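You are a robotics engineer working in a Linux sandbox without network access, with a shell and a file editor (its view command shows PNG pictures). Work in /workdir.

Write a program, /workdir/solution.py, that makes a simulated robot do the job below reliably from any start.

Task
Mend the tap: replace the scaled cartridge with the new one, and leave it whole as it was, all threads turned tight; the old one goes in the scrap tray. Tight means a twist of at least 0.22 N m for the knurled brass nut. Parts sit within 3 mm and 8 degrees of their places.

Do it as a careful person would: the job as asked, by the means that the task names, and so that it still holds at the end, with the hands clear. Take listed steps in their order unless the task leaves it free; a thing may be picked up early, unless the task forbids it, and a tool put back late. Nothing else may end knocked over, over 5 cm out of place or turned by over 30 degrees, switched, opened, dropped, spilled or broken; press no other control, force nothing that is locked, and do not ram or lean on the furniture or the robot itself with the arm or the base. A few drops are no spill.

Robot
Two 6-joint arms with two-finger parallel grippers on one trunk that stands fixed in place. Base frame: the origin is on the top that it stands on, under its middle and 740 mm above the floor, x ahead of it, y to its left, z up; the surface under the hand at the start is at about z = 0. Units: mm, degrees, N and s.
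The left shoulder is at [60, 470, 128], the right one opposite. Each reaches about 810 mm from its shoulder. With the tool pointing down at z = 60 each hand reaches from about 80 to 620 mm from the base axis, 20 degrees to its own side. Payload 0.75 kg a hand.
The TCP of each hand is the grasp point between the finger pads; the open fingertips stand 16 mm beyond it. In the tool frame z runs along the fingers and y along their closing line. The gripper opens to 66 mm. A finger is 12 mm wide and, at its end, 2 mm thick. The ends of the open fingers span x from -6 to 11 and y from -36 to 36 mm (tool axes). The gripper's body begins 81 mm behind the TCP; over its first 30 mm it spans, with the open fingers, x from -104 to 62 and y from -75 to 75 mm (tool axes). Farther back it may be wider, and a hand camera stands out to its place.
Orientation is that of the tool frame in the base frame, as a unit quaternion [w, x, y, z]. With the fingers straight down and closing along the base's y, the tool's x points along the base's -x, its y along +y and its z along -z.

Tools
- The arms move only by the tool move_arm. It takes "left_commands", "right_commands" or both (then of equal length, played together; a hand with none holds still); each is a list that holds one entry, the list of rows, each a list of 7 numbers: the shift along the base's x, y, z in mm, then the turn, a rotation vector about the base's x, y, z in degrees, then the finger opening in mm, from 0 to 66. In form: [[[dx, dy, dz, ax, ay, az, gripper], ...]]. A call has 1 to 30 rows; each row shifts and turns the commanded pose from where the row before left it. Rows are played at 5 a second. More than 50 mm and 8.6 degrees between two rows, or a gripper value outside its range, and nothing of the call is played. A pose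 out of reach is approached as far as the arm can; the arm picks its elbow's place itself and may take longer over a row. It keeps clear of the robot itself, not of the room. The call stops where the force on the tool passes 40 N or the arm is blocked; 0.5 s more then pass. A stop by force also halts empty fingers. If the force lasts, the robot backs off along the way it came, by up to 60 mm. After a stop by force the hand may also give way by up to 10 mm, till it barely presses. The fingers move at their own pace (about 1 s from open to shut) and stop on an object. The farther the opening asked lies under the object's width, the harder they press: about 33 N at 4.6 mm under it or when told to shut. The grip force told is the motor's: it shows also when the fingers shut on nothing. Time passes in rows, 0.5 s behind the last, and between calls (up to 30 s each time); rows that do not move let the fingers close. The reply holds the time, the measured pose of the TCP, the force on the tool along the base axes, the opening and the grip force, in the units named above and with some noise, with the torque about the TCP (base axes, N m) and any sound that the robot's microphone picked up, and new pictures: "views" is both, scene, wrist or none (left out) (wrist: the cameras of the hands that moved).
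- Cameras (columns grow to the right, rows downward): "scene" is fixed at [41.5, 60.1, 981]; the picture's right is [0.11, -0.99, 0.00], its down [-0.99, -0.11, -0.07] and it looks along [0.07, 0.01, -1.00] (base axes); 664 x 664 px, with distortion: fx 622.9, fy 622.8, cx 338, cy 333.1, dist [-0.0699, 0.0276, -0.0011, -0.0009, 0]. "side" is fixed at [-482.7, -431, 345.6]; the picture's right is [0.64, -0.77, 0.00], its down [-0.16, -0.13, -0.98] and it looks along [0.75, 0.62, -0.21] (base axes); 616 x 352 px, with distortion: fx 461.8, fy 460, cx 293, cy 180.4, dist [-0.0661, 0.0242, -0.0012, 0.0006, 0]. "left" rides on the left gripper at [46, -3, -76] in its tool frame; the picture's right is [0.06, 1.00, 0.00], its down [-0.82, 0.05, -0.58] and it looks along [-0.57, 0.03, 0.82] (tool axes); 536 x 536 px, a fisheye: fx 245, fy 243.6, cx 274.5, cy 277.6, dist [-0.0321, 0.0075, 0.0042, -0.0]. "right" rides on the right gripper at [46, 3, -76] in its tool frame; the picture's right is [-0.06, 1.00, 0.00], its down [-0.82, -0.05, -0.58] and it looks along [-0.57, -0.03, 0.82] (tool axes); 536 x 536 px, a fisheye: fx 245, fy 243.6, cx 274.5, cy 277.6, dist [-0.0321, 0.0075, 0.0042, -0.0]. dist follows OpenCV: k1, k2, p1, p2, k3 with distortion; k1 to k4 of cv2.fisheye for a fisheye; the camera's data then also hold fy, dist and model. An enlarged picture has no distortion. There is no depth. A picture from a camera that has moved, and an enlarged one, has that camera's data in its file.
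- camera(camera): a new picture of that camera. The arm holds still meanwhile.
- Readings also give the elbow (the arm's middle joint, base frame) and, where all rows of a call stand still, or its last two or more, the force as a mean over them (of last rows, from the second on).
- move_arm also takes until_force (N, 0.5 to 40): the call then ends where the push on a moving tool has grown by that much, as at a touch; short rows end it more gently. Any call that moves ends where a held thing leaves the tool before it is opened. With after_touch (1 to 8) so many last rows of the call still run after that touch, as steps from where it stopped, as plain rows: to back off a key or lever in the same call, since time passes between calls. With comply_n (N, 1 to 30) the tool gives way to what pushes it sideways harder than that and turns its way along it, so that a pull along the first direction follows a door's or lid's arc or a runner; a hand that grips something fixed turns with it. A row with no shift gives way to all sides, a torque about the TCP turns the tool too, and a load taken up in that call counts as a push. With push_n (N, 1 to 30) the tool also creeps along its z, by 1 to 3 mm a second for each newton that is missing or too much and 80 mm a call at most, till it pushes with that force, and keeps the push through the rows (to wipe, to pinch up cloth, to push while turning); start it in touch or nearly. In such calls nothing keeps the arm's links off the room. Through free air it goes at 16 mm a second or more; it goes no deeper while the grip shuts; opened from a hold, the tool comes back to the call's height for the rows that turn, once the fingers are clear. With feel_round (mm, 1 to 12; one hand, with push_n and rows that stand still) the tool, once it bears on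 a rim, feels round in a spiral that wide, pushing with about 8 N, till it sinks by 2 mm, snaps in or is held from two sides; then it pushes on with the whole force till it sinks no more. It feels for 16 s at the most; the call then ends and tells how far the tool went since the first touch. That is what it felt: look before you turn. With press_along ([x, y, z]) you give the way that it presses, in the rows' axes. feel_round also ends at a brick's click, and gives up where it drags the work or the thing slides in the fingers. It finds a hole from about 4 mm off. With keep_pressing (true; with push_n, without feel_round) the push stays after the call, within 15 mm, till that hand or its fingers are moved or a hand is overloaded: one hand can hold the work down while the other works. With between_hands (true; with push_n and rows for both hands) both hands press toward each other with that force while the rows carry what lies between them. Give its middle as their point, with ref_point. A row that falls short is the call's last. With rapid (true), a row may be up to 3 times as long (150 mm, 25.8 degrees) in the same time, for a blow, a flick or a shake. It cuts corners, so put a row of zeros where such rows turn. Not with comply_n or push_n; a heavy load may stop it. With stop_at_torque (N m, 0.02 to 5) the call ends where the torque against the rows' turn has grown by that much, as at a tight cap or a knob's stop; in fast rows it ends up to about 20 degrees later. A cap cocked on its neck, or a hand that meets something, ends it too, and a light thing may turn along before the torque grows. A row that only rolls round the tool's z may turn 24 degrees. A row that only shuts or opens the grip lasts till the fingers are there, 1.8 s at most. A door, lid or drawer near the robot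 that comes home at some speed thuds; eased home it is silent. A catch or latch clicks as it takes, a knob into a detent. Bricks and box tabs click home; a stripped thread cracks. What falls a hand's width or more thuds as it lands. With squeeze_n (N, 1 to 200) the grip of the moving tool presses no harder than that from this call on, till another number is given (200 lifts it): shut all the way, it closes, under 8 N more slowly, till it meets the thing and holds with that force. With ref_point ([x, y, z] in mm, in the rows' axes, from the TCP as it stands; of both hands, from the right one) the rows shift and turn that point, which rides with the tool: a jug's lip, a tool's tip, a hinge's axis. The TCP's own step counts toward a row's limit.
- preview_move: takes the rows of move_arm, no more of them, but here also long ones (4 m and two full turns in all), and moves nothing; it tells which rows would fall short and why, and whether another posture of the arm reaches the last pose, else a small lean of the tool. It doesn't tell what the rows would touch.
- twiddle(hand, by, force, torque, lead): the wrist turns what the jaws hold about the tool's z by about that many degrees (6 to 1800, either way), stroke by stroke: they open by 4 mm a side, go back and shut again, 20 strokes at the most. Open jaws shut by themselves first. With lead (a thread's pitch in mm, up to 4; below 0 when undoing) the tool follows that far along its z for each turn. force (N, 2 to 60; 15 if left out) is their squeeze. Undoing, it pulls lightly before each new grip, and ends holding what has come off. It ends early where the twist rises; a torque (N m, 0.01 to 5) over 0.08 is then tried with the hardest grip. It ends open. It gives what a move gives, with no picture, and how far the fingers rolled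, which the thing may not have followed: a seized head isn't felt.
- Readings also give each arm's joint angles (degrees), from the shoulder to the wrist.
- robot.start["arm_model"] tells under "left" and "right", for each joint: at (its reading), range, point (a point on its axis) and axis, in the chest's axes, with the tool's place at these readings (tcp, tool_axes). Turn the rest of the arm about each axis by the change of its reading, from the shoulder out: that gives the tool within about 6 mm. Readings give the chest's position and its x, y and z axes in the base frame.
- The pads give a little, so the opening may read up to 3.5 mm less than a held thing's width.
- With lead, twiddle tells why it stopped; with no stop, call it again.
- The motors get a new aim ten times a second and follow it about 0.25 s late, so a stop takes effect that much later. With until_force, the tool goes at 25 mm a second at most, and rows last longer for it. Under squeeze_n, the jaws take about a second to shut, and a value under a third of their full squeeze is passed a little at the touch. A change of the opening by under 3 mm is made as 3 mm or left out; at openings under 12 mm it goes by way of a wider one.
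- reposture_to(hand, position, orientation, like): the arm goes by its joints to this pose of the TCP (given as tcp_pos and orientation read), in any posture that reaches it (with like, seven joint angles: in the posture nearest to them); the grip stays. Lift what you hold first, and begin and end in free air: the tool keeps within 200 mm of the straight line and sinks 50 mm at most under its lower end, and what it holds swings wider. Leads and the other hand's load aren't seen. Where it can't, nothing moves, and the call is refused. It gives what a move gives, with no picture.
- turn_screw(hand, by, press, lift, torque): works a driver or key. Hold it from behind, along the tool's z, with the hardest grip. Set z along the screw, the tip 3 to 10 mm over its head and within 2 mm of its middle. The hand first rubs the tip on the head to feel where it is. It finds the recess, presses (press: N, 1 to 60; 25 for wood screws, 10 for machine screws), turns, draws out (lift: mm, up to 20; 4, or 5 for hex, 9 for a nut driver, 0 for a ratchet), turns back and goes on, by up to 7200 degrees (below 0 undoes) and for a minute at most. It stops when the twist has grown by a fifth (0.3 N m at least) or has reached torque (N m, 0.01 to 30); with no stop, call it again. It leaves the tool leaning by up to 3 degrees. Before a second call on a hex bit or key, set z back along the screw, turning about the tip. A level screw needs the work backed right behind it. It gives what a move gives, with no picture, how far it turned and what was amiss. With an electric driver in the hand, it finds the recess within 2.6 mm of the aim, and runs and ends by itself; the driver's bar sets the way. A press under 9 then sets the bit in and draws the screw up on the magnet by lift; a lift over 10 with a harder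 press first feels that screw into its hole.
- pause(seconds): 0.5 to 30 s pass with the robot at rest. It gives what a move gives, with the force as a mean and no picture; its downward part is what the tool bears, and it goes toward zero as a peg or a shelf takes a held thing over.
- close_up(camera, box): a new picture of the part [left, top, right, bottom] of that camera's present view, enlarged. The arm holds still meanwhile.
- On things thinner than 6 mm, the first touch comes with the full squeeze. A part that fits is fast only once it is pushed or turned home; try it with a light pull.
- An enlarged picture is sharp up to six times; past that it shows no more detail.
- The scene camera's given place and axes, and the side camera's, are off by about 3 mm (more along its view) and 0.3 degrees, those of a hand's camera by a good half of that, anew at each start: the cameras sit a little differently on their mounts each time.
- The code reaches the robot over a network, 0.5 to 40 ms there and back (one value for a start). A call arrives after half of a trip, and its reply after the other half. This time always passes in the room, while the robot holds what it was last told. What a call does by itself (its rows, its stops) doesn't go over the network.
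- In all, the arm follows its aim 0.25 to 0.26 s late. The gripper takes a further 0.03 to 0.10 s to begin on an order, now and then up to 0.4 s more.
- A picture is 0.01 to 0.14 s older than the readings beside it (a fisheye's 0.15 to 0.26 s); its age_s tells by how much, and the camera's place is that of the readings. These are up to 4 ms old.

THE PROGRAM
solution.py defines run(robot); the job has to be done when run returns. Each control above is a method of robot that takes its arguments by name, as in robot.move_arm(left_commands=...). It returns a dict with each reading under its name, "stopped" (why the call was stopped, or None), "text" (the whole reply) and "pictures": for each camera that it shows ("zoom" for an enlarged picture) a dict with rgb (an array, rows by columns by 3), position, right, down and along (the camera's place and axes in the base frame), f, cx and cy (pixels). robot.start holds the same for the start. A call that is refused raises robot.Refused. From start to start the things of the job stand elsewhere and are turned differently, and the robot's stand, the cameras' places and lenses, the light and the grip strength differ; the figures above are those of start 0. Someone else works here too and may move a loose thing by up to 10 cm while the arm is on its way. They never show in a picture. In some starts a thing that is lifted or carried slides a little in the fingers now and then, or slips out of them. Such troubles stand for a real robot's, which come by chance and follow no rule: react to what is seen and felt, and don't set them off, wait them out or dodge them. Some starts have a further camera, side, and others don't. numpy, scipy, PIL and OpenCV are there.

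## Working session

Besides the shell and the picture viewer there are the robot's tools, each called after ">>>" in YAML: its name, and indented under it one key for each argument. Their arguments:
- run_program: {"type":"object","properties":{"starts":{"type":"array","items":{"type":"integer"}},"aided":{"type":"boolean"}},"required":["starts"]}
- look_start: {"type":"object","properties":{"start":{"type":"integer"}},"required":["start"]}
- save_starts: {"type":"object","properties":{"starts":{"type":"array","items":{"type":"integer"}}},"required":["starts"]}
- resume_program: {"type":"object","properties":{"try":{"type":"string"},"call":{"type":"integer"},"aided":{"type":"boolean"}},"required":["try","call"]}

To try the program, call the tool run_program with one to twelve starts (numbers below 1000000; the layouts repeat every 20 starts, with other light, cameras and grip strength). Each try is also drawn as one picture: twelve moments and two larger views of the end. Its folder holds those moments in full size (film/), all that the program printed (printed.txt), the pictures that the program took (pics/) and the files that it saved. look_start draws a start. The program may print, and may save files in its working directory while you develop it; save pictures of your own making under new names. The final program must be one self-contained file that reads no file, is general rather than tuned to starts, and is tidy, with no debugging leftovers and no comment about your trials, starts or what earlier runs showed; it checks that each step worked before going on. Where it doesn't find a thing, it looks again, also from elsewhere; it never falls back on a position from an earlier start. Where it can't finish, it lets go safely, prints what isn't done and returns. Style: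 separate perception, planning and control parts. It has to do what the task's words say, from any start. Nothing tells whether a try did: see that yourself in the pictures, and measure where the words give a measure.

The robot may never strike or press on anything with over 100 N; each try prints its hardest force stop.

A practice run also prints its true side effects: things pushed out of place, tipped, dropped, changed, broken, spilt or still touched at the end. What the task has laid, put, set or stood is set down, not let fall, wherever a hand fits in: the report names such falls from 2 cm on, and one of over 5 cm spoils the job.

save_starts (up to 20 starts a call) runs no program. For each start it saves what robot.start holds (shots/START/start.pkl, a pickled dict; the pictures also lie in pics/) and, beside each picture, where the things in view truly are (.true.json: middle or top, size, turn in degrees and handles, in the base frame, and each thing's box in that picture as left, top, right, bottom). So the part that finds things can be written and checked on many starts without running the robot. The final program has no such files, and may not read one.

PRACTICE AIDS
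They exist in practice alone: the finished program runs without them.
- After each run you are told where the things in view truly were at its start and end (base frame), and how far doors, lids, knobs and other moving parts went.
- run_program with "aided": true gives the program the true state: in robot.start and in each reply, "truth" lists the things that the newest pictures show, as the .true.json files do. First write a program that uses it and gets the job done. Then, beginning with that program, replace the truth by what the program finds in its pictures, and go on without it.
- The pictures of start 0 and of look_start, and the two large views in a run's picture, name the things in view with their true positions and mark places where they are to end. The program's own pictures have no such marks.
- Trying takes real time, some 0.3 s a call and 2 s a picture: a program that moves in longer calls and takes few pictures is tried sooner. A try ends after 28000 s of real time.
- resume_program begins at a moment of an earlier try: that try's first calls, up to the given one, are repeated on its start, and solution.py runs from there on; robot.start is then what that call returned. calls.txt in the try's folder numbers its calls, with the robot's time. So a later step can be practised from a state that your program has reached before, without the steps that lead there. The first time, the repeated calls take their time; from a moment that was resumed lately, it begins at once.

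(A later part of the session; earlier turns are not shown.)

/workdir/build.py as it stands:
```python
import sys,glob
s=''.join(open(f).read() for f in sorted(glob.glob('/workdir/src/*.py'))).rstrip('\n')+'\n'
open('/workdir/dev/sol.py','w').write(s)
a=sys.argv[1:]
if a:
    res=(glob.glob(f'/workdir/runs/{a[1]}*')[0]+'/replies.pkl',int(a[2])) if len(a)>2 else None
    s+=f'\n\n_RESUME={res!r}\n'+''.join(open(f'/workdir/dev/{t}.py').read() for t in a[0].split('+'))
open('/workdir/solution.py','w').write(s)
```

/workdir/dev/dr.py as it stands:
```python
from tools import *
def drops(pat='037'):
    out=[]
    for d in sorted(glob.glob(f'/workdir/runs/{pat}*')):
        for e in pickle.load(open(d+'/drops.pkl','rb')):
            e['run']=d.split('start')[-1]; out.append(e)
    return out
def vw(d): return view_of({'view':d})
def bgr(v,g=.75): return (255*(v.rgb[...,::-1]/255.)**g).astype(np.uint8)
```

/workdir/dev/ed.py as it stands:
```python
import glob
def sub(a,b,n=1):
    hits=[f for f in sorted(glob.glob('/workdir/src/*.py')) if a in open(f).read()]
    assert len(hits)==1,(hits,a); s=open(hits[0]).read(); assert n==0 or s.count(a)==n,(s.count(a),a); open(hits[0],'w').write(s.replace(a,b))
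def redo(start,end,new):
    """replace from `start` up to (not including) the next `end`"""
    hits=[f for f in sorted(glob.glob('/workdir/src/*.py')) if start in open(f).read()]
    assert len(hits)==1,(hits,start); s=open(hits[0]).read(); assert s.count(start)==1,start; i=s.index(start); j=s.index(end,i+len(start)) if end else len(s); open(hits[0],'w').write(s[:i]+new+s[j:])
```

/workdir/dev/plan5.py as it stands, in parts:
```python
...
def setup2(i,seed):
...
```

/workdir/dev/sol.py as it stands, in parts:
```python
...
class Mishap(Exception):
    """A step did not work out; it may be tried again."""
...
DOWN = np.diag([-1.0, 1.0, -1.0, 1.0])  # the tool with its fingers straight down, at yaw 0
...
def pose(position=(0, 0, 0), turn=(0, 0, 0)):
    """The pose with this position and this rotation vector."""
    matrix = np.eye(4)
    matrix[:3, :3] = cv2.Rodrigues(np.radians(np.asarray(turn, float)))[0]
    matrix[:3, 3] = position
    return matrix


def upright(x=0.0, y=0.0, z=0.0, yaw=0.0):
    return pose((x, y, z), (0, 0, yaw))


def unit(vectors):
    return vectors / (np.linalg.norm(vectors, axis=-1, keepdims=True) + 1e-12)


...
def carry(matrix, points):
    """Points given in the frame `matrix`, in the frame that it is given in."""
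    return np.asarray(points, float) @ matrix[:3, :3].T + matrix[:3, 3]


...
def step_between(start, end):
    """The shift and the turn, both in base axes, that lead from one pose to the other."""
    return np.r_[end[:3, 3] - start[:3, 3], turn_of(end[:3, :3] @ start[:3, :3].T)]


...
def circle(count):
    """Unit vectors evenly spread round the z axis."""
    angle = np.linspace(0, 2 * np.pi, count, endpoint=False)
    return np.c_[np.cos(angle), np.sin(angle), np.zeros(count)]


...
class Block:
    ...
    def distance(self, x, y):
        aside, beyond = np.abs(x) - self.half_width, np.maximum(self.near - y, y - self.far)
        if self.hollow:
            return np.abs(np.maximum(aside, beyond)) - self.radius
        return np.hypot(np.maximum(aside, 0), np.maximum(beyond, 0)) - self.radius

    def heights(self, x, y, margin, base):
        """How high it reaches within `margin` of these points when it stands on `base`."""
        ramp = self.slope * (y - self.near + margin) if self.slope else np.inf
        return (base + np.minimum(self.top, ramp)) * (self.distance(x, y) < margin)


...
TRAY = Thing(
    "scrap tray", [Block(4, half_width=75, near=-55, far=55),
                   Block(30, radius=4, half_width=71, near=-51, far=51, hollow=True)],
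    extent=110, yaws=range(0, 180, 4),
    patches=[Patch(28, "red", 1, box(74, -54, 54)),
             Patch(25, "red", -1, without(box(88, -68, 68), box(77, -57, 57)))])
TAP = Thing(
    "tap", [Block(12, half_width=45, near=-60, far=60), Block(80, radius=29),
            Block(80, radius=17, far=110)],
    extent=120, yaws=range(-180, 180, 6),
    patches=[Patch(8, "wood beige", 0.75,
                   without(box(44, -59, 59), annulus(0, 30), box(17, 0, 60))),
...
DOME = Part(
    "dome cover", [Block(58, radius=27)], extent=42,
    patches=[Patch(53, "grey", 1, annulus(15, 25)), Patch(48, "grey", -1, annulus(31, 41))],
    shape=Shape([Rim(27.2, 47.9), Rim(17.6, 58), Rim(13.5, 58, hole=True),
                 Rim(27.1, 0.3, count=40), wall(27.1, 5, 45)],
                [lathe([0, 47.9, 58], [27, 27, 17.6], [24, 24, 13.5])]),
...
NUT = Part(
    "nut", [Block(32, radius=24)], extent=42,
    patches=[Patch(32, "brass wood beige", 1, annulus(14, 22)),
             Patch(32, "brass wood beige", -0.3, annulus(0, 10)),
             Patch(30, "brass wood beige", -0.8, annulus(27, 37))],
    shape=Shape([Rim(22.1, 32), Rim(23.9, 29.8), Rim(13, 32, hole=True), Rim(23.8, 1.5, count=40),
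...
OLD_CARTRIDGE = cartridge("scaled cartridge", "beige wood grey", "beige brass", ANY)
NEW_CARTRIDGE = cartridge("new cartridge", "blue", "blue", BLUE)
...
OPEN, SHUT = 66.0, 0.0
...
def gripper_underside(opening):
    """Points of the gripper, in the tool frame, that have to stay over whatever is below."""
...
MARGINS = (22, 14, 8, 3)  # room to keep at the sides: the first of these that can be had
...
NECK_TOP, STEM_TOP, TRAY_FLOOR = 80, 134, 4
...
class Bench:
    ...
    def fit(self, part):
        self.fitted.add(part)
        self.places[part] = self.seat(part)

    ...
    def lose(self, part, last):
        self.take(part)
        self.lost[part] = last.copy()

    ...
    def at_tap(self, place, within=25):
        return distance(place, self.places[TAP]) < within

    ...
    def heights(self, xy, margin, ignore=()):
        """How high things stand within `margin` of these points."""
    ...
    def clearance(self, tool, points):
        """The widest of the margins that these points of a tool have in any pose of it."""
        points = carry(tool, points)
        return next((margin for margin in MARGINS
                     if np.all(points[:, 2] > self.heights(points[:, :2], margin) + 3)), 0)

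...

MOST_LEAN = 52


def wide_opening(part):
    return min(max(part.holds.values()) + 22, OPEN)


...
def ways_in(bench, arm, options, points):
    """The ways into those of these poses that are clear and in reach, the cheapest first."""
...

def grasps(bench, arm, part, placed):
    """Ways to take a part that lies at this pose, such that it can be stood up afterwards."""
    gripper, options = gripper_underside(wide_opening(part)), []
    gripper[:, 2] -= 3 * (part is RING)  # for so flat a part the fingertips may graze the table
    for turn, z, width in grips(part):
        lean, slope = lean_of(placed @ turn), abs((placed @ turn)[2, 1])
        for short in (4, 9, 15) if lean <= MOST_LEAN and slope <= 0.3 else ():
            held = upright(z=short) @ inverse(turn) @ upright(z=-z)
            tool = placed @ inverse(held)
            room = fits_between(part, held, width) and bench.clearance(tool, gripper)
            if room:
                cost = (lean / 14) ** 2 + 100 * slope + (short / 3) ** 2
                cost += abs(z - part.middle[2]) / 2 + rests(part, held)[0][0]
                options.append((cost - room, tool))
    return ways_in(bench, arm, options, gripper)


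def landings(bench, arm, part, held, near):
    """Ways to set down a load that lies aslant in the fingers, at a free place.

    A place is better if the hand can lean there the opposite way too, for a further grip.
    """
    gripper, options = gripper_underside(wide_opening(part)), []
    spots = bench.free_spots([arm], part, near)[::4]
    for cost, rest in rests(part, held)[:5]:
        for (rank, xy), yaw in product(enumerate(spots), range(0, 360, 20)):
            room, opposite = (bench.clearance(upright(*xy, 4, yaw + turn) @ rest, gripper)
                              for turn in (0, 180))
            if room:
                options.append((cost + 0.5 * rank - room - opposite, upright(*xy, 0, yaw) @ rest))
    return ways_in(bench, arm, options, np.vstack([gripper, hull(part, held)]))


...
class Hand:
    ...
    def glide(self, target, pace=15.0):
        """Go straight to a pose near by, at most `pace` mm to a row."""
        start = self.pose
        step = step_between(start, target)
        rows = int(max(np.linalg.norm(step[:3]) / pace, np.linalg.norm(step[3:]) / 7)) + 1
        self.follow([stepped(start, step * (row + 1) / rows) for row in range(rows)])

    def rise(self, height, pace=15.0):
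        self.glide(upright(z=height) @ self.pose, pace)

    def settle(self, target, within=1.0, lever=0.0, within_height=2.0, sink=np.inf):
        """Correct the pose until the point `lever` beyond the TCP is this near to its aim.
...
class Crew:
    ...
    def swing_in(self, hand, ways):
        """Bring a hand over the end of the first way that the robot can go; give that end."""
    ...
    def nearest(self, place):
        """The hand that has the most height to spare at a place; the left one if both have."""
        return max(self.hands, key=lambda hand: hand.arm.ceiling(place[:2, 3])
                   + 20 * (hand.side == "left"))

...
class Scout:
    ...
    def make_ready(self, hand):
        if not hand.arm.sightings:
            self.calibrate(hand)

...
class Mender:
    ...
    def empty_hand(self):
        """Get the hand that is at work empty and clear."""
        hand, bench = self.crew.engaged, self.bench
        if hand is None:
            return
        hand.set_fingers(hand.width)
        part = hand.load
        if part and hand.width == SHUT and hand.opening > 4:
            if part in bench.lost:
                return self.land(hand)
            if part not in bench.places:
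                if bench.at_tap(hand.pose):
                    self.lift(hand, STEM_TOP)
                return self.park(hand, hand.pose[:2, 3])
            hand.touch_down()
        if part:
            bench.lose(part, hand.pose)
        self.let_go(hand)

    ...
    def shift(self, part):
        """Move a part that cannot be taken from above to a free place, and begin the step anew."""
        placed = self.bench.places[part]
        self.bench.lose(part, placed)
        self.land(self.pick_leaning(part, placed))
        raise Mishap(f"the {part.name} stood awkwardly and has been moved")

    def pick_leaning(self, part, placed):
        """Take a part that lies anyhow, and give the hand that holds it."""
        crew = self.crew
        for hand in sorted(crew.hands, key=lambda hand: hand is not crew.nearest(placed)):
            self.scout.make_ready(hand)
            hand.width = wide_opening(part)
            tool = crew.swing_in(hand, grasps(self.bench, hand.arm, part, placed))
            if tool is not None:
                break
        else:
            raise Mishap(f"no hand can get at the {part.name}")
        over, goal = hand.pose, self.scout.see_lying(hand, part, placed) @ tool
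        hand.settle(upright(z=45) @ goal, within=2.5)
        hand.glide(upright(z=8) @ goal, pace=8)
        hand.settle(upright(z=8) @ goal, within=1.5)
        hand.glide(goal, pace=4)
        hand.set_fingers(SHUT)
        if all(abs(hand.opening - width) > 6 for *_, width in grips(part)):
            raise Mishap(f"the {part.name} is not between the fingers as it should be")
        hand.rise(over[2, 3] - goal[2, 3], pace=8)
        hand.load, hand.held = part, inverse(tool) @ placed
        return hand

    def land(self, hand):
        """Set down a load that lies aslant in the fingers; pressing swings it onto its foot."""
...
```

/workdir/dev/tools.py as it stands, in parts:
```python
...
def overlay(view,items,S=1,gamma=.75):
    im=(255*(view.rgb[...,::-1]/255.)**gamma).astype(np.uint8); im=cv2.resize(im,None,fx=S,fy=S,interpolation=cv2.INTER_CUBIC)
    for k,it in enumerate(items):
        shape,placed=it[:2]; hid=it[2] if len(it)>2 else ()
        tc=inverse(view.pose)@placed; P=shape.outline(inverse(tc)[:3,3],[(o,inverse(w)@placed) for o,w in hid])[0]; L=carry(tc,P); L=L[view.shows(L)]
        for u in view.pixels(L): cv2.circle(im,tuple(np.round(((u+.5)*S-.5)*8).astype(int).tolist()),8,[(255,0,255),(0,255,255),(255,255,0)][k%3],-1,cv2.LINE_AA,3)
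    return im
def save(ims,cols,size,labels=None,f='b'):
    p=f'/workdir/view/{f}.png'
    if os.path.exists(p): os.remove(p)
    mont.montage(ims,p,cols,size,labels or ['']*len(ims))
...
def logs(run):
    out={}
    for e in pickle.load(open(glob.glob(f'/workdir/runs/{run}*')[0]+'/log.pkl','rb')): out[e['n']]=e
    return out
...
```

```bash
cd /workdir; awk '/#117 t399/{f=1} f' runs/066_start204/log.txt | grep -v "match ring s0\.[0-3]" | cut -c1-165 | head -60; grep -n "^c24[4-9]\|^c25[0-2]" runs/066_start204/trace.txt | cut -c1-230
```

```text
    c254 touch_down x2 [301.  161.5  29.2] y-160 o7.6 M0.10 under [301.  161.7   8.7]
    c256 set_fingers[27.6] x1 [298.9 162.8  28.7] y-160 o27.7 M0.01 under [298.8 163.1   8.2]
   #123 t409 search ring (None,25) s0.41 [285.4 161.7   0. ] y-0.0 t0.0
  the ring does not stand where it was
    c259 set_fingers[27.6] x1 [301.6 161.1  42.6] y-160 o27.7 M0.07
    c261 set_fingers[47.7] x1 [301.6 161.4  45.4] y-160 o47.5 M-0.00
   #125 t434 !! likeness ring at [281.  165.7  20. ] s0.19 mid[288.5 155.9  18.3] t88
    c272 t456 !! swing_in left [289.9 159.5  26.7] y-102 lean20
   #126 t456 match ring s0.63 [286.  151.3  14.3] y77.0 t89.1 d[ 3.7  1.1 -1.1  0.1  0.8 -0. ]
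    c275 settle x2 [289.4 159.1  67.8] y-102 o55.4 M0.02 miss [-0.3 -0.4  0.  -0.1 -0.1 -0.2]
    c278 settle x2 [288.8 158.8  29.7] y-103 o55.4 M0.10 miss [ 0.3 -0.1  1.1 -0.1 -0.1  0.2]
    c280 set_fingers[0.0] x1 [288.6 158.6  21.8] y-103 o32.7 M-0.05
    c286 t489 !! swing_in left [ 45.  139.2  19.7] y-0 lean39 left31
    c291 touch_down x4 [ 42.2 140.7  18.7] y-0 o32.7 M0.00 under [ 39.1 140.7   7.5]
    c295 set_fingers[52.7] x1 [ 43.4 142.3  17.4] y-0 o52.8 M-0.01 under [ 40.3 142.4   6.2]
   #127 t528 !! likeness ring at [ 37.7 141.1  20. ] s0.33 mid[ 43.7 139.9   8.6] t13
   #128 t548 search ring (None,25) s1.00 [ 41.5 140.3   0. ] y-0.0 t0.0
   #129 t548 match ring s0.76 [ 42.1 140.7   0.2] y79.0 t0.3 d[ 0.4 -0.5  0.2 -0.3 -0.  -0. ]
   #130 t552 search ring (None,25) s1.00 [ 42.1 140.7   0.2] y-0.0 t0.0
   #131 t552 match ring s0.78 [ 42.1 140.5  -0. ] y79.0 t0.2 d[-0.1 -0.1 -0.2 -0.2  0.1 -0. ]
    c309 settle x0 [ 42.3 141.1  42.3] y-41 o57.8 M0.00 miss [-0.2 -0.6 -0.3  0.   0.   0.3]
    c311 settle x1 [ 41.7 140.3  20.1] y-41 o57.8 M-0.03 miss [ 0.4  0.2 -0.1  0.3 -0.1  0.1]
    c312 set_fingers[0.0] x1 [ 42.2 141.2  18.5] y-41 o33.7 M-0.08 under [ 42.2 141.3  -1.5]
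   #132 t562 match ring s0.59 [221.8  46.6 152. ] y-1.2 t3.2 d[-0.6 -0.7  1.3 -2.8  2.   0. ]
   #133 t562 match ring s0.59 [221.8  46.6 152. ] y-1.2 t3.2 d[-0.6 -0.7  1.3 -2.8  2.   0. ]
   #134 t562 match ring s0.59 [221.7  46.6 151.9] y-1.2 t3.5 d[ 1.8  3.5  1.5 10.  -5.3 -0. ]
   #135 t562 match ring s0.60 [221.8  46.7 152.1] y-1.1 t2.9 d[ -3.   -4.8   2.2 -15.4   9.5   0.1]
   #136 t562 match ring s0.59 [221.8  46.6 152. ] y-1.2 t3.1 d[ 2.9  5.3  1.2 -2.7  2.  -0. ]
   #138 t562 match ring s0.59 [221.8  46.7 152.2] y-1.2 t2.9 d[  0.4   1.    0.4 -15.5   9.3   0. ]
   #139 t562 match ring s0.50 [221.5  46.4 151.1] y-1.0 t7.4 d[-4.4 -7.1  0.3 -7.1  2.8  0.1]
   #140 t562 match ring s0.52 [221.5  46.3 151. ] y-0.9 t7.6 d[-1.7 -2.5 -1.3  5.7 -4.8 -0. ]
   #142 t562 match ring s0.59 [221.7  46.6 151.9] y-1.2 t3.3 d[-0.6 -0.8  8.2 -2.8  2.1 -0. ]
   #143 t562 match ring s0.59 [221.7  46.5 151.9] y-1.2 t3.6 d[ 0.9  1.9  8.2  9.9 -5.3 -0. ]
   #145 t562 match ring s0.59 [221.7  46.6 151.9] y-1.2 t3.2 d[ 2.9  5.3  8.2 -2.8  2.1 -0. ]
   #146 t562 match ring s0.59 [221.7  46.5 151.8] y-1.3 t3.5 d[ 4.3  7.7 10.   9.9 -5.3 -0. ]
   #147 t562 match ring s0.59 [221.8  46.6 152. ] y-1.2 t3.0 d[  1.3   2.5   7.1 -15.6   9.4   0. ]
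   #149 t562 match ring s0.53 [221.6  46.4 151.3] y-1.0 t5.8 d[-2.5 -4.   5.8  7.5 -4.9  0.1]
   #152 t562 match ring s0.57 [221.7  46.4 151.6] y-1.1 t3.6 d[-0.   0.3 14.7  9.8 -5.3  0.1]
   #154 t562 match ring s0.59 [221.7  46.5 151.8] y-1.2 t3.3 d[ 2.9  5.2 15.1 -2.9  2.1 -0. ]
   #155 t562 match ring s0.58 [221.7  46.5 151.7] y-1.2 t3.6 d[ 3.4  6.1 16.7  9.9 -5.2  0. ]
   #160 t562 match tap s0.85 [220.6  46.    0.4] y-1.3 t0.2 d[ 0.3 -0.7  0.4 -0.  -0.2  0.1]
   cal [ 1.8  0.2  0.2 -1.5 -2.4 -1.2] [ 0.4 -0.4 -4. ] [-0.3  0.3  0.2] [220.4  46.5   0. ] y-1.3 t0.0 res [ 0.1  0.5 -0.3] 1.7
    c316 settle x1 [219.2  46.8 166.6] y-121 o33.7 M-0.05 miss [ 1.2 -0.4  0.1  0.1 -0.5  0. ]
    c320 settle x3 [220.2  46.6 129. ] y-121 o33.7 M-0.03 miss [ 0.2 -0.2  0.6 -0.2  0.1 -0.1]
    c323 touch_down x3 [219.4  46.8  97.1] y-121 o33.7 M0.00 under [219.6  47.   78.4]
    c325 set_fingers[53.7] x1 [218.2  49.8  96.1] y-121 o53.8 M-0.07 under [218.2  50.3  77.5]
  the ring does not sit as it should
    c328 set_fingers[53.7] x1 [221.2  42.  170.9] y-121 o53.8 M0.05
    c330 set_fingers[73.8] x1 [221.3  42.5 172.5] y-121 o65.7 M-0.06
  the ring does not show on the tap
    c334 set_fingers[57.7] x1 [220.1  46.9 169.4] y-72 o57.8 M-0.07
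    c336 set_fingers[77.8] x1 [219.6  48.9 169.7] y-72 o65.7 M-0.07
   #179 t612 !! likeness ring at [280.4 -33.5  20. ] s-0.02 mid[274.4  15.   26.1] t74
   #180 t644 !! likeness ring at [220.4  46.5 100. ] s0.07 mid[219.9  47.5  82.7] t8
   #181 t668 !! likeness ring at [220.4  46.5  20. ] s0.02 mid[204.4  37.5  18.7] t69
   #182 t709 !! likeness ring at [ 228.4 -253.5   20. ] s0.23 mid[ 263.2 -226.2   23.6] t73
    c365 t732 !! swing_in right [ 272.6 -222.8   35.8] y173 lean36
    c369 settle x3 [ 272.3 -223.2   79.5] y173 o55.8 M0.09 miss [ 0.3  0.5  1.3  0.5 -0.1  0.3]
    c370 settle x0 [ 273.  -222.2   44.7] y173 o55.8 M-0.05 miss [-0.4 -0.5 -0.9 -0.  -0.1 -0. ]
    c372 set_fingers[0.0] x1 [ 272.8 -223.6   34.5] y173 o0.0 M-0.07
191:c244 t388.2 l n3 [ 0.9 -0.8 -3.1  2.6  1.6 -0.1] w0  -> [224.9  54.8 170.9] F[-2.6  6.8 -2.2] Mz0.01 o33.0  
192:c245 t389.4 l n3 [ 0.2  5.   5.1 -0.4 -0.2  0. ] w0  -> [224.8  55.8 171. ] F[ 1.6 -4.2  0. ] Mz0.03 o33.0  
193:c246 t391.2 l n7 [  1.7  -0.3 -35.5   1.1   0.4   0. ] w0  -> [224.7  55.1 149.3] F[-0.4 -0.1  2.5] Mz-0.06 o9.6 stopped in row 6 (left hand): the held thing left the tool; the commanded pose is now the measured one 
194:c247 t392.1 l n2 [0. 0. 0. 0. 0. 0.] w0  -> [224.6  55.1 149.3] F[-0.9 -0.6  1.8] Mz-0.05 o9.2  
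195:c248 t393.6 l n5 [-2.6 -2.1 34.1 -4.2 -2.6  0. ] w0  -> [223.6  55.5 172.1] F[ 0.1  0.6 -4.4] Mz-0.05 o7.9  
196:c250 t398.9 l n19 [  80.9  115.6 -137.    -1.5    0.2  -87.9] w0  -> [302.4 166.4  54.1] F[ 1.2 -1.4  2.6] Mz0.1 o7.9  
197:c252 t401.8 l n4 [ -3.2   2.8 -19.6   2.6  -4.   -0.1] w0  -> [303.9 172.   36.1] F[ 2.9 -1.3  5. ] Mz0.11 o7.6  
```

```bash
cd /workdir; awk '/#103 t506/{f=1} f' runs/066_start211/log.txt | cut -c1-165 | head -24; grep -n "^c24[4-7]\|^c27[0-9]" runs/066_start211/trace.txt | cut -c1-200
```

```text
   #103 t506 match new cartridge s0.78 [107.6 -36.2  -0.3] y-31.4 t0.1 d[-0.2 -0.5 -0.2 -0.1 -0.   0.3]
   #104 t506 match new cartridge s0.77 [107.7 -36.2  -0.2] y-30.2 t0.1 d[ -0.4  -0.3  -0.1  -0.1  -0.  -28.5]
   #105 t506 match new cartridge s0.79 [107.6 -36.2  -0.3] y-32.2 t0.1 d[ 0.1 -0.5 -0.2 -0.1 -0.1 29.5]
    c269 settle x1 [105.9 -36.7 118.1] y-122 o32.0 M0.01 miss [ 1.8  0.5  1.6 -0.5  0.2  0.2]
    c275 settle x5 [108.3 -36.3  80. ] y-122 o32.0 M-0.06 miss [-0.6  0.1  0.6 -0.2  0.1  0.1]
    c276 set_fingers[0.0] x1 [108.2 -36.4  80.2] y-122 o7.9 M-0.03 under [108.5 -36.2  -0.8]
    c278 t521.2 !! stopped in row 12 (left hand): the held thing left the tool; the commanded pose is now the measured one / None {}
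  the left arm stopped: stopped in row 12 (left hand): the held thing left the tool; the commanded pose is now the measured one
    c279 set_fingers[0.0] x1 [168.8  45.7 185.8] y-91 o0.0 M-0.01 under [169.4  44.6 104.8]
    c281 set_fingers[20.0] x1 [168.1  47.7 185.7] y-91 o20.0 M-0.03 under [168.5  47.3 104.7]
   #106 t526 match new cartridge s0.39 [166.8  50.8  50.8] y0.2 t0.5 d[-1.7  3.   2.8 -0.5 -0.1  0.8]
   #107 t526 match new cartridge s0.43 [168.4  51.1  50.1] y5.2 t3.5 d[ 0.   3.3  2.1 -0.9 -3.4  5.9]
   #108 t526 match new cartridge s0.45 [168.9  53.1  59.9] y7.4 t2.8 d[ 0.4  5.4  6.9 -1.4 -2.4  8. ]
   #109 t526 match new cartridge s0.43 [168.3  52.5  60.3] y-0.3 t2.8 d[-0.1  4.7  2.3 -2.3 -1.5  0.3]
   #110 t526 match new cartridge s0.44 [168.2  52.7  60.5] y0.1 t2.6 d[-0.2  4.9 -2.5 -2.2 -1.5  0.7]
   #111 t526 match new cartridge s0.29 [168.9  48.8  70.5] y0.5 t3.6 d[ 0.5  1.1  2.5  3.  -2.1  1. ]
   #112 t526 match new cartridge s0.28 [168.8  49.   71.1] y3.7 t3.4 d[ 0.4  1.3 -1.9  2.8 -1.9  4.2]
   #113 t526 match new cartridge s0.30 [167.8  49.6  81.3] y-1.1 t6.4 d[-0.6  1.9  3.3 -4.   5.  -0.7]
   #114 t526 match new cartridge s0.31 [168.   49.7  81.5] y1.6 t5.5 d[-0.4  1.9 -1.5 -4.   3.8  2. ]
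   #115 t545 !! likeness new cartridge at [184.8 -78.3  20. ] s0.31 mid[186.8 -87.3  17.5] t91
    c290 t545 !! swing_in right NONE
    c290 t545 !! swing_in left NONE
  no hand can get at the new cartridge
    c291 set_fingers[57.0] x1 [185.2 -76.7 160.3] y-180 o56.9 M-0.01
189:c244 t438.3 l n2 [0. 0. 0. 0. 0. 0.] w0  -> [ 99.8 -60.7  83.1] F[-0.6  7.2  0.2] Mz0.03 o7.9  
190:c245 t439.6 l n4 [ 0.6  0.1 23.9 -1.6  0.1  0. ] w0  -> [100.3 -59.9  90.8] F[ 0.2  0.4 -3.9] Mz0.09 o7.9  
191:c246 t441.6 l n13 [ 71.4 112.1  84.9  -0.8   1.3  41. ] w0  -> [130.2 -17.3 135. ] F[ 0.6 -1.2  1. ] Mz0.0 o0.0 stopped in row 5 (left hand): the held thing left the tool; the commanded pose is no
192:c247 t442.6 l n2 [0. 0. 0. 0. 0. 0.] w0  -> [130.2 -17.3 134.9] F[ 0.2 -1.7 -0.4] Mz0.02 o0.0  
208:c270 t509.8 l n6 [  4.1   0.2 -44.8   0.7   0.3   0.2] w32  -> [110.  -36.9  88.9] F[0.  0.1 2.2] Mz0.06 o32.0  
209:c271 t510.9 l n3 [ 1.6 -0.6 -5.5  0.  -0.  -0.4] w32  -> [110.3 -37.8  84.6] F[-0.2 -1.4  1.9] Mz0.05 o32.0  
210:c272 t512.0 l n3 [ 1.2  1.8 -3.6  0.3  0.  -0. ] w32  -> [111.4 -36.2  80. ] F[-0.9 -2.1  1.8] Mz0.07 o32.0  
211:c273 t513.2 l n3 [ 0.5 -2.6  3.5 -0.2 -0.  -0.1] w32  -> [111.7 -34.9  79.1] F[-1.2  8.  -0.9] Mz0.04 o32.0  
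212:c274 t514.3 l n3 [-2.4 -2.9  7.7 -1.1 -0.2  0.4] w32  -> [112.3 -36.9  81.5] F[ 0.5  5.6 -1.6] Mz-0.06 o32.0  
213:c275 t515.4 l n3 [-2.  -0.5 -0.   0.2  0.  -0.2] w32  -> [112.4 -37.6  82.3] F[ 0.   5.4 -1.4] Mz-0.06 o32.0  
214:c276 t516.8 l n2 [0. 0. 0. 0. 0. 0.] w0  -> [112.3 -37.7  82.5] F[0.5 1.7 0. ] Mz-0.03 o7.9  
215:c277 t518.1 l n4 [ 3.2  0.6 20.9 -0.8  0.2 -0.1] w0  -> [111.5 -37.7  93.6] F[-0.6  1.1 -3.1] Mz0.0 o7.9  
216:c278 t521.2 l n12 [60.5 89.5 83.4 -0.6  0.8 32.3] w0  -> [172.8  45.3 188.1] F[ 1.  -2.6  0.8] Mz0.0 o0.0 stopped in row 12 (left hand): the held thing left the tool; the commanded pose is now the
217:c279 t522.1 l n2 [0. 0. 0. 0. 0. 0.] w0  -> [172.8  45.4 188. ] F[ 0.8 -2.6  1. ] Mz-0.01 o0.0  
```

```bash
cd /workdir/dev; cat > c9.py <<'EOF'
from dr import *
L=logs('066_start211'); e=L[115]; ims=[]
for v in e['views']:
    v=vw(v); ims.append(overlay(v,[(NEW_CARTRIDGE.contour,e['pose'])]))
save(ims,2,500)
print(e['pose'])
EOF
python c9.py; sed -n 1,40p plan6.py; grep -n "scrap tray" ../runs/066_start211/log.txt | cut -c1-120
```

```text
[[ -0.03   0.77  -0.63 208.99]
 [  0.04  -0.63  -0.77 -60.62]
 [ -1.    -0.05  -0.01  17.96]
 [  0.     0.     0.     1.  ]]
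from plan5 import *
import sol
G=sol.grips
def one(a):
    i,seed=a; b,crew=setup2(i,seed); rng=np.random.default_rng(i+seed*100); out=[]; tap=b.places[TAP]; b.fit(NEW_CARTRIDGE); b.places[OLD_CARTRIDGE]=upright(z=4)@b.places[TRAY]
    for part in (NUT,DOME):
        P0=b.places.pop(part); r=part.radius
        for k in range(3):
            for _ in range(200):
                xy=tap[:2,3]+rng.uniform(0,1)*(P0[:2,3]-tap[:2,3])+rng.normal(0,35,2); a=rng.uniform(0,360)
                mk=lambda xy:upright(*xy,r,a)@pose(turn=(90,0,0))@pose(-part.middle)
                ring=np.vstack([circle(24)*r+[0,0,z] for z in (0,part.height/2,part.height*.85)])
                free=lambda P:(lambda q:np.all(b.heights(q[:,:2],0.01)<=q[:,2]+.5))(carry(P,ring))
                if not free(mk(xy)): continue
                d=np.array([np.cos(np.radians(a)),np.sin(np.radians(a))]); n=0
                while n<200 and free(mk(xy+d)): xy=xy+d; n+=1
                if n<200: break
            P=mk(xy); res=[]
            for g in (lambda p:[x for x in G(p) if x[2]!=p.height],G):
                sol.grips=g
                res.append(any(next(grasps(b,h.arm,part,P),None) is not None for h in crew.hands))
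                if res[0]: break
            out.append((part.name,'side' if res[0] else 'ends' if res[1] else 'NO',i,xy.round(),round(a),tap[:2,3].round()))
        b.places[part]=P0
    return out
if __name__=='__main__':
    Rr=sum(Pool(2).map(one,[(i,s) for i in range(20) for s in range(int(sys.argv[1]))],1),[]); print(sorted(collections.Counter(r[:2] for r in Rr).items()))
    for r in Rr:
        if 'NO' in r[1]: print(*r)
4:   #2 t7 search scrap tray (radial,420) s0.99 [ 275.3 -132.     0. ] y124.0 t0.0
29:   #18 t44 search scrap tray (radial,130) s0.98 [ 275.3 -132.     0. ] y124.0 t0.0
42:   #24 t70 search scrap tray (radial,130) s0.97 [ 275.3 -132.     0. ] y124.0 t0.0
85:   #30 t165 search scrap tray (radial,130) s0.99 [ 275.3 -132.     0. ] y124.0 t0.0
98:   #37 t191 search scrap tray (radial,130) s0.96 [ 275.3 -132.     0. ] y124.0 t0.0
105:put the scaled cartridge into the scrap tray
106:   #42 t207 search scrap tray (radial,130) s0.99 [ 275.3 -132.     0. ] y124.0 t0.0
112:   #45 t220 search scrap tray (radial,130) s0.98 [ 275.3 -132.     0. ] y124.0 t0.0
137:   #63 t265 search scrap tray (fisheye,130) s0.82 [ 275.3 -135.7    0. ] y128.0 t0.0
169:   #79 t400 search scrap tray (radial,130) s0.55 [ 264.3 -113.7    0. ] y124.0 t0.0
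```

View /workdir/view/b.png

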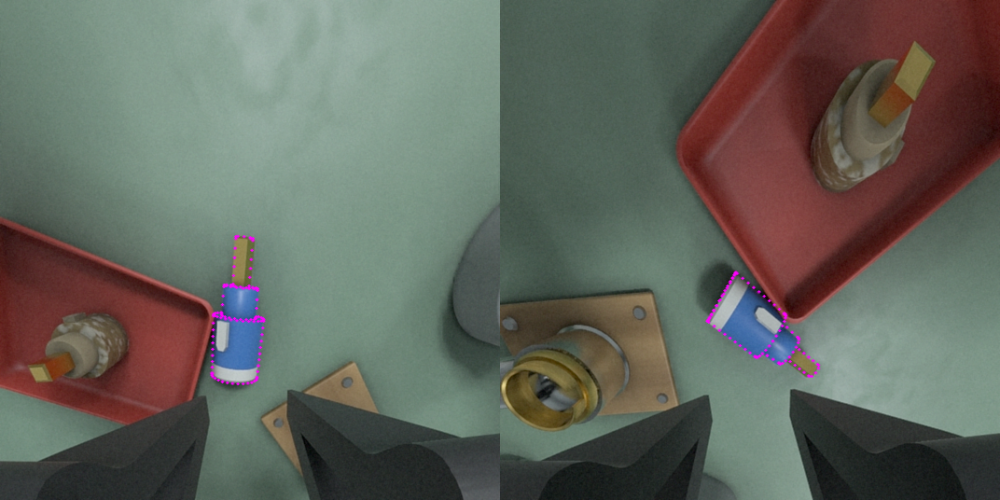

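```bash
cd /workdir/dev; cat > e.py <<'EOF'
from ed import *
sub('''        part = hand.load
        if part and hand.width == SHUT and hand.opening > 4:
            if part in bench.lost:
                return self.land(hand)
''','''        part = hand.load
        # Fingers that have lost their load over the tap may have shut on the tap instead.
        on_tap = (part and bench.at_tap(hand.pose) and hand.pose[2, 3] < STEM_TOP + 22
                  and abs(hand.opening - part.width) > 3)
        if part and hand.width == SHUT and hand.opening > 4 and not on_tap:
            if part in bench.lost:
                return self.land(hand)
''')
sub('''def grasps(bench, arm, part, placed):
    """Ways to take a part that lies at this pose, such that it can be stood up afterwards."""
    gripper, options = gripper_underside(wide_opening(part)), []
''','''def grasps(bench, arm, part, placed, opening):
    """Ways to take a part that lies at this pose, such that it can be stood up afterwards."""
    gripper, options = gripper_underside(opening), []
''')
sub('''        for short in (4, 9, 15) if lean <= MOST_LEAN and slope <= 0.3 else ():
''','''        possible = lean <= MOST_LEAN and slope <= 0.3 and width + 8 <= opening
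        for short in (4, 9, 15) if possible else ():
''')
sub('''def landings(bench, arm, part, held, near):''','''def pushes(bench, arm, part, placed):
    """Ways to set the shut fingers behind a part, from where they push it toward the open."""
    body, middle = carry(placed, part.body), carry(placed, part.middle)
    gripper, options = gripper_underside(SHUT), []
    height = body[:, 2].min() + 16 + min(np.ptp(body[:, 2]) / 2, 8)
    for heading in circle(24):
        path = np.linspace(0, PUSH, 6)[:, None, None] * heading
        buried = np.mean(bench.heights((body + path)[..., :2], -1) > body[:, 2] + 3, axis=1)
        if buried.max() > buried[0] + 0.01:
            continue
        crowding = np.mean([bench.heights((body + path[-2])[:, :2], gap) > 0 for gap in MARGINS])
        behind = middle + (min((body - middle) @ heading) - PUSH / 5) * heading
        for yaw in range(0, 360, 30):
            tool = upright(*behind[:2], height, yaw) @ DOWN
            room = min(bench.clearance(pose(shift[0]) @ tool, gripper) for shift in path)
            if room:
                options.append((100 * crowding - room, tool))
    return ways_in(bench, arm, options, gripper)


def landings(bench, arm, part, held, near):''')
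sub('''MOST_LEAN = 52
''','''MOST_LEAN = 52
PUSH = 70  # how far the fingers go to push a part out of a corner
''')
redo('''    def pick_leaning(self, part, placed):''','''        over, goal = hand.pose''','''    def approach(self, placed, opening, plan):
        """Bring a hand over the end of one of the ways planned for its arm: the hand, the end."""
        crew = self.crew
        for hand in sorted(crew.hands, key=lambda hand: hand is not crew.nearest(placed)):
            self.scout.make_ready(hand)
            hand.width = opening
            tool = crew.swing_in(hand, plan(self.bench, hand.arm))
            if tool is not None:
                return hand, tool
        return None, None

    def push_out(self, part, placed):
        """Push a part that cannot be gripped where it lies, and begin the step anew."""
        hand, tool = self.approach(placed, SHUT, partial(pushes, part=part, placed=placed))
        if hand is None:
            raise Mishap(f"no hand can get at the {part.name}")
        over, middle = hand.pose, placed @ pose(part.middle)
        push = pose(PUSH * unit(step_between(tool, middle)[:3] * [1, 1, 0]))
        self.bench.lose(part, push @ middle)
        hand.glide(upright(z=8) @ tool, pace=8)
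        hand.settle(tool, within=2)
        hand.glide(push @ tool, pace=4)
        hand.glide(pose(push[:3, 3] * 0.9) @ tool, pace=4)
        hand.rise(over[2, 3] - tool[2, 3])
        raise Mishap(f"the {part.name} was hemmed in and has been pushed")

    def pick_leaning(self, part, placed):
        """Take a part that lies anyhow, and give the hand that holds it."""
        for opening in wide_opening(part) - np.array([0, 10, 20]):
            plan = partial(grasps, part=part, placed=placed, opening=opening)
            hand, tool = self.approach(placed, float(opening), plan)
            if hand:
                break
        else:
            self.push_out(part, placed)
''')
sub('''        if self.hollow:
            return np.abs(np.maximum(aside, beyond)) - self.radius
''','''        if self.hollow:
            return np.abs(np.maximum(aside, beyond)) - self.radius
''')
sub('''        ramp = self.slope * (y - self.near + margin) if self.slope else np.inf
''','''        margin = max(margin, -1) if self.hollow else margin
        ramp = self.slope * (y - self.near + margin) if self.slope else np.inf
''')
EOF
python e.py; cd ..; awk 'length>100' src/*.py; python build.py; cd dev; cat plan5.py | head -30
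cat > plan7.py <<'EOF'
from plan5 import *
import time
def one(a):
    i,seed=a; b,crew=setup2(i,seed); rng=np.random.default_rng(i+seed*100); out=[]; tap=b.places[TAP]; b.places[OLD_CARTRIDGE]=upright(z=4)@b.places[TRAY]
    for part in (NEW_CARTRIDGE,NUT,DOME):
        P0=b.places.pop(part); r=part.radius
        for k in range(2):
            for _ in range(200):
                xy=tap[:2,3]+rng.uniform(0,1)*(P0[:2,3]-tap[:2,3])+rng.normal(0,35,2); a=rng.uniform(0,360)
                mk=lambda xy:upright(*xy,r,a)@pose(turn=(90,0,0))@pose(-part.middle)
                ring=np.vstack([circle(24)*r+[0,0,z] for z in ((0,20,42) if part is NEW_CARTRIDGE else (0,part.height/2,part.height*.85))]+[part.body])
                free=lambda P:(lambda q:np.all(b.heights(q[:,:2],0.01)<=q[:,2]+.5))(carry(P,ring))
                if not free(mk(xy)): continue
                d=np.array([np.cos(np.radians(a)),np.sin(np.radians(a))]); n=0
                while n<200 and free(mk(xy+d)): xy=xy+d; n+=1
                if n<200: break
            P=mk(xy); res=[]
            for rnd in range(3):
                o=next((s for s in (0,10,20) if any(next(grasps(b,h.arm,part,P,wide_opening(part)-s),None) is not None for h in crew.hands)),None)
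                if o is not None: res.append(f'g{o}'); break
                w=next((w for h in crew.hands for w in pushes(b,h.arm,part,P)),None)
                if w is None: res.append('NO'); break
                res.append('push'); P=pose(.8*PUSH*unit((carry(P,part.middle)-w[-1][:3,3])*[1,1,0]))@P
            out.append((part.name,' '.join(res),i,xy.round(),round(a),tap[:2,3].round()))
        b.places[part]=P0
        if part is NEW_CARTRIDGE: b.fit(part)
    return out
if __name__=='__main__':
    Rr=sum(Pool(2).map(one,[(i,s) for i in range(20) for s in range(int(sys.argv[1]))],1),[]); print(sorted(collections.Counter(r[:2] for r in Rr).items()))
    for r in Rr:
        if 'g' not in r[1]: print(*r)
EOF
time OMP_NUM_THREADS=1 python plan7.py 1
```

```text
from plan4 import *
import plan4,sys
def setup2(i,seed):
    rng=np.random.default_rng(seed)
    st=pickle.load(open(f'/workdir/shots/{i}/start.pkl','rb')); b=Bench(); crew=Crew(R(st),b)
    TT=json.load(open(f'/workdir/shots/{i}/pics/000_scene.true.json'))['things']; g=lambda n:[x for x in TT if n in x['name']][0]
    f=[d for d in sorted(glob.glob('/workdir/runs/0[345]*_start*')) if int(d.split('start')[-1])%20==i and os.path.exists(d+'/log.pkl') and os.path.getsize(d+'/log.pkl')>1e6]
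    for k in range(len(f)):
        L=pickle.load(open(f[-1-(seed+k)%len(f)]+'/log.pkl','rb'))
        if L[0]['name']=='leaflet': break
    b.scene=view_of(L[0]); b.places[LEAFLET]=L[0]['pose']
    b.places[TAP]=upright(*g('dome')['centre'][:2]+rng.normal(0,3,2)); b.places[TRAY]=upright(*g('tray')['top'][:2],0,g('tray')['yaw'])
    c=[x for x in TT if x['name']=='cartridge']
    if c: b.places[NEW_CARTRIDGE]=upright(*c[0]['centre'][:2],0,c[0]['yaw'])
    hand=crew.nearest(b.places[TAP]); tap=b.places[TAP][:2,3]
    for part in COVERS:
        xy=b.free_spots([hand.arm],part,tap)[0]; held=inverse(upright(z=part.grip,yaw=-90*(part is LEVER))@DOWN)
        yaw=b.best_yaw(hand.arm,xy,part.grip,twist=hand.arm.twist(tap,-90),load=hull(part,held)); b.places[part]=upright(*xy,0,yaw+90)
    return b,crew
def one(a):
    i,seed=a; b,crew=setup2(i,seed); rng=np.random.default_rng(i+seed*100); out=[]; tap=b.places[TAP]; b.fit(NEW_CARTRIDGE); part=RING; P0=b.places.pop(part)
    for k in range(18):
        P=pose(rng.uniform(65,100)*circle(18)[k])@P0
        if not gap(b,part,P): continue
        res=None; b.places[part]=P
        hands=crew.able(P,tap) or crew.able(P)
        if hands:
            y=b.grip_yaw(hands[0].arm,part,True); a=hands[0].arm; r=np.linalg.norm(P[:2,3]-a.shoulder[:2])
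            if y is not None and (r>190 or abs(a.twist(P[:2,3],y))<25 and r>145):
                try: b.route(a,upright(*tap[:2,3],190,-60*np.sign(a.shoulder[1]))@DOWN,b.hover(part,y),gripper_underside(OPEN),120); res='plain'
[(('dome cover', 'g0'), 40), (('new cartridge', 'NO'), 3), (('new cartridge', 'g0'), 32), (('new cartridge', 'g10'), 3), (('new cartridge', 'push g0'), 1), (('new cartridge', 'push g20'), 1), (('nut', 'g0'), 37), (('nut', 'g10'), 2), (('nut', 'g20'), 1)]
new cartridge NO 6 [68.  7.] 179 [121. 100.]
new cartridge NO 8 [ 90. 126.] 134 [271. 100.]
new cartridge NO 15 [95. 76.] 124 [221.  50.]
real	3m12.410s
user	5m57.775s
sys	0m1.472s
```

```bash
cd /workdir; python build.py dbg 066_start204 246
```

```text
(no output)
```

>>> resume_program:
  try: "066_start204"
  call: 246

```text
start 204: the program ran to its end; ended at 686 s after 170 calls; force stops 0; side effects: none; picture: runs/067_start204/film.png
truly, at the start (base frame, mm): cartridge middle [280.0, -47.0, 43.0], turned -145.0 degrees; chrome dome cover middle [221.0, 50.0, 87.0], turned -180.0 degrees; chrome tap lever middle [221.0, 82.0, 135.0], turned -180.0 degrees; scrap tray top [211.0, -273.0, 4.0], turned -92.0 degrees; tap leaflet middle [439.0, 258.0, 133.0], turned -83.0 degrees; scrap tray middle [211.0, -273.0, 15.0], turned -92.0 degrees
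truly, at the end (base frame, mm): cartridge middle [221.0, 49.0, 91.0], turned 180.0 degrees; chrome dome cover middle [221.0, 50.0, 87.0], turned 179.0 degrees; chrome tap lever middle [220.0, 82.0, 135.0], turned -178.0 degrees; scaled cartridge middle [212.0, -275.0, 47.0], turned 141.0 degrees; scrap tray top [211.0, -273.0, 4.0], turned -92.0 degrees; tap leaflet middle [439.0, 258.0, 133.0], turned -83.0 degrees; scrap tray middle [211.0, -273.0, 15.0], turned -92.0 degrees
  the left arm stopped: stopped in row 6 (left hand): the held thing left the tool; the commanded pose is now the measured one
The tap is mended.
```

```bash
cd /workdir; awk '/c246 t/{f=1} f' runs/067_start204/log.txt | cut -c1-150 | head -24; python build.py dbg 066_start211 281
```

```text
    c246 t391.2 !! stopped in row 6 (left hand): the held thing left the tool; the commanded pose is now the measured one / None {}
  the left arm stopped: stopped in row 6 (left hand): the held thing left the tool; the commanded pose is now the measured one
    c247 set_fingers[0.0] x1 [218.9  45.4 146.2] y-72 o9.2 M-0.09 under [218.5  45.2 125.7]
    c249 set_fingers[29.2] x1 [219.1  45.2 146.1] y-72 o29.4 M-0.02 under [218.7  45.  125.6]
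   #94 t418 match ring s0.86 [219.9  46.4  87.8] y-1.3 t0.1 d[-0.4 -0.3 -2.2 -0.   0.1  0. ]
   #95 t419 match ring s0.88 [219.6  46.1  88.3] y-1.3 t0.1 d[-0.3 -0.3  0.5  0.   0.1  0. ]
    c255 settle x1 [217.9  45.3 168.7] y-71 o58.1 M0.02 miss [ 1.7  0.8 -0.7  0.4  0.2 -0.1]
    c260 settle x4 [219.8  46.5 108.9] y-71 o58.1 M0.02 miss [-0.2 -0.4  1.1 -0.3 -0.2 -0.2]
    c261 set_fingers[0.0] x1 [219.8  46.3 109.4] y-71 o32.7 M-0.04 under [219.8  46.4  89.4]
   #96 t430 match new cartridge s0.74 [220.4  47.1  48.2] y1.0 t0.2 d[0.1 0.4 0.2 0.2 0.1 2.4]
   #97 t433 match ring s0.71 [221.4  45.9 154.1] y-1.3 t4.1 d[-0.1 -0.4 -0.  -3.6 -1.1  0. ]
   #98 t433 match tap s0.87 [220.2  47.    0.4] y-1.3 t0.1 d[-0.1  0.3  0.4  0.1  0.  -0. ]
   cal [ 1.8  0.2  0.2 -1.5 -2.4 -1.2] [ 0.4 -0.4 -4. ] [-0.3  0.3  0.3] [220.4  46.7   0. ] y-1.3 t0.0 res [ 0.1 -0.1 -0.3] 1.8
    c268 settle x2 [221.5  44.8 168.3] y-71 o32.7 M0.04 miss [-0.6  1.1 -0.3  0.  -0.1 -0.2]
    c273 settle x4 [220.9  46.1 131.1] y-71 o32.7 M0.04 miss [-0.  -0.3 -0.2 -0.6 -0.1  0.1]
    c275 touch_down x2 [222.1  43.1 126.3] y-71 o32.7 M0.03 under [221.8  43.6 106.3]
    c276 stir x1 [219.7  46.8 108.9] y-72 o32.7 M-0.01 under [219.4  47.1  88.9]
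    c278 touch_down x2 [219.8  46.6 108.8] y-72 o32.7 M0.01 under [219.5  46.9  88.8]
    c280 set_fingers[52.7] x1 [220.   48.2 108.8] y-72 o52.8 M-0.01 under [219.8  48.8  88.8]
   #99 t461 match ring s0.86 [220.9  47.2  88.4] y-1.3 t0.1 d[ 0.5  0.6 -1.6  0.1  0.1 -0. ]
fit the nut
   #100 t465 search nut (None,25) s0.70 [ 41.4 220.5   0.1] y-0.0 t0.0
   #101 t465 match nut s0.71 [ 40.7 217.9  -0.3] y78.7 t0.1 d[-2.7  0.2 -0.4 -0.1  0.1 -0. ]
    c286 settle x1 [ 39.  217.2  65.9] y-91 o65.7 M0.04 miss [ 1.7  0.7 -0.2  0.6 -0.2  0.1]
```

>>> resume_program:
  try: "066_start211"
  call: 281

```text
start 211: the program ran to its end; ended at 1084 s after 267 calls; force stops 0; side effects: none; picture: runs/068_start211/film.png
truly, at the start (base frame, mm): cartridge middle [5.0, -92.0, 43.0], turned 13.0 degrees; chrome dome cover middle [171.0, 50.0, 87.0], turned -180.0 degrees; chrome tap lever middle [171.0, 82.0, 135.0], turned 180.0 degrees; scrap tray top [276.0, -134.0, 4.0], turned -55.0 degrees; tap leaflet middle [446.0, 267.0, 133.0], turned -82.0 degrees; scrap tray middle [276.0, -134.0, 15.0], turned -55.0 degrees
truly, at the end (base frame, mm): cartridge middle [172.0, 49.0, 91.0], turned -179.0 degrees; chrome dome cover middle [171.0, 50.0, 87.0], turned 179.0 degrees; chrome tap lever middle [170.0, 82.0, 135.0], turned -179.0 degrees; scaled cartridge middle [276.0, -139.0, 47.0], turned 150.0 degrees; scrap tray top [278.0, -138.0, 4.0], turned -54.0 degrees; tap leaflet middle [446.0, 267.0, 133.0], turned -82.0 degrees
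  the new cartridge stood awkwardly and has been moved
  the left arm stopped: stopped in row 5 (left hand): the held thing left the tool; the commanded pose is now the measured one
  the left arm stopped: stopped in row 12 (left hand): the held thing left the tool; the commanded pose is now the measured one
  the new cartridge was hemmed in and has been pushed
The tap is mended.
```

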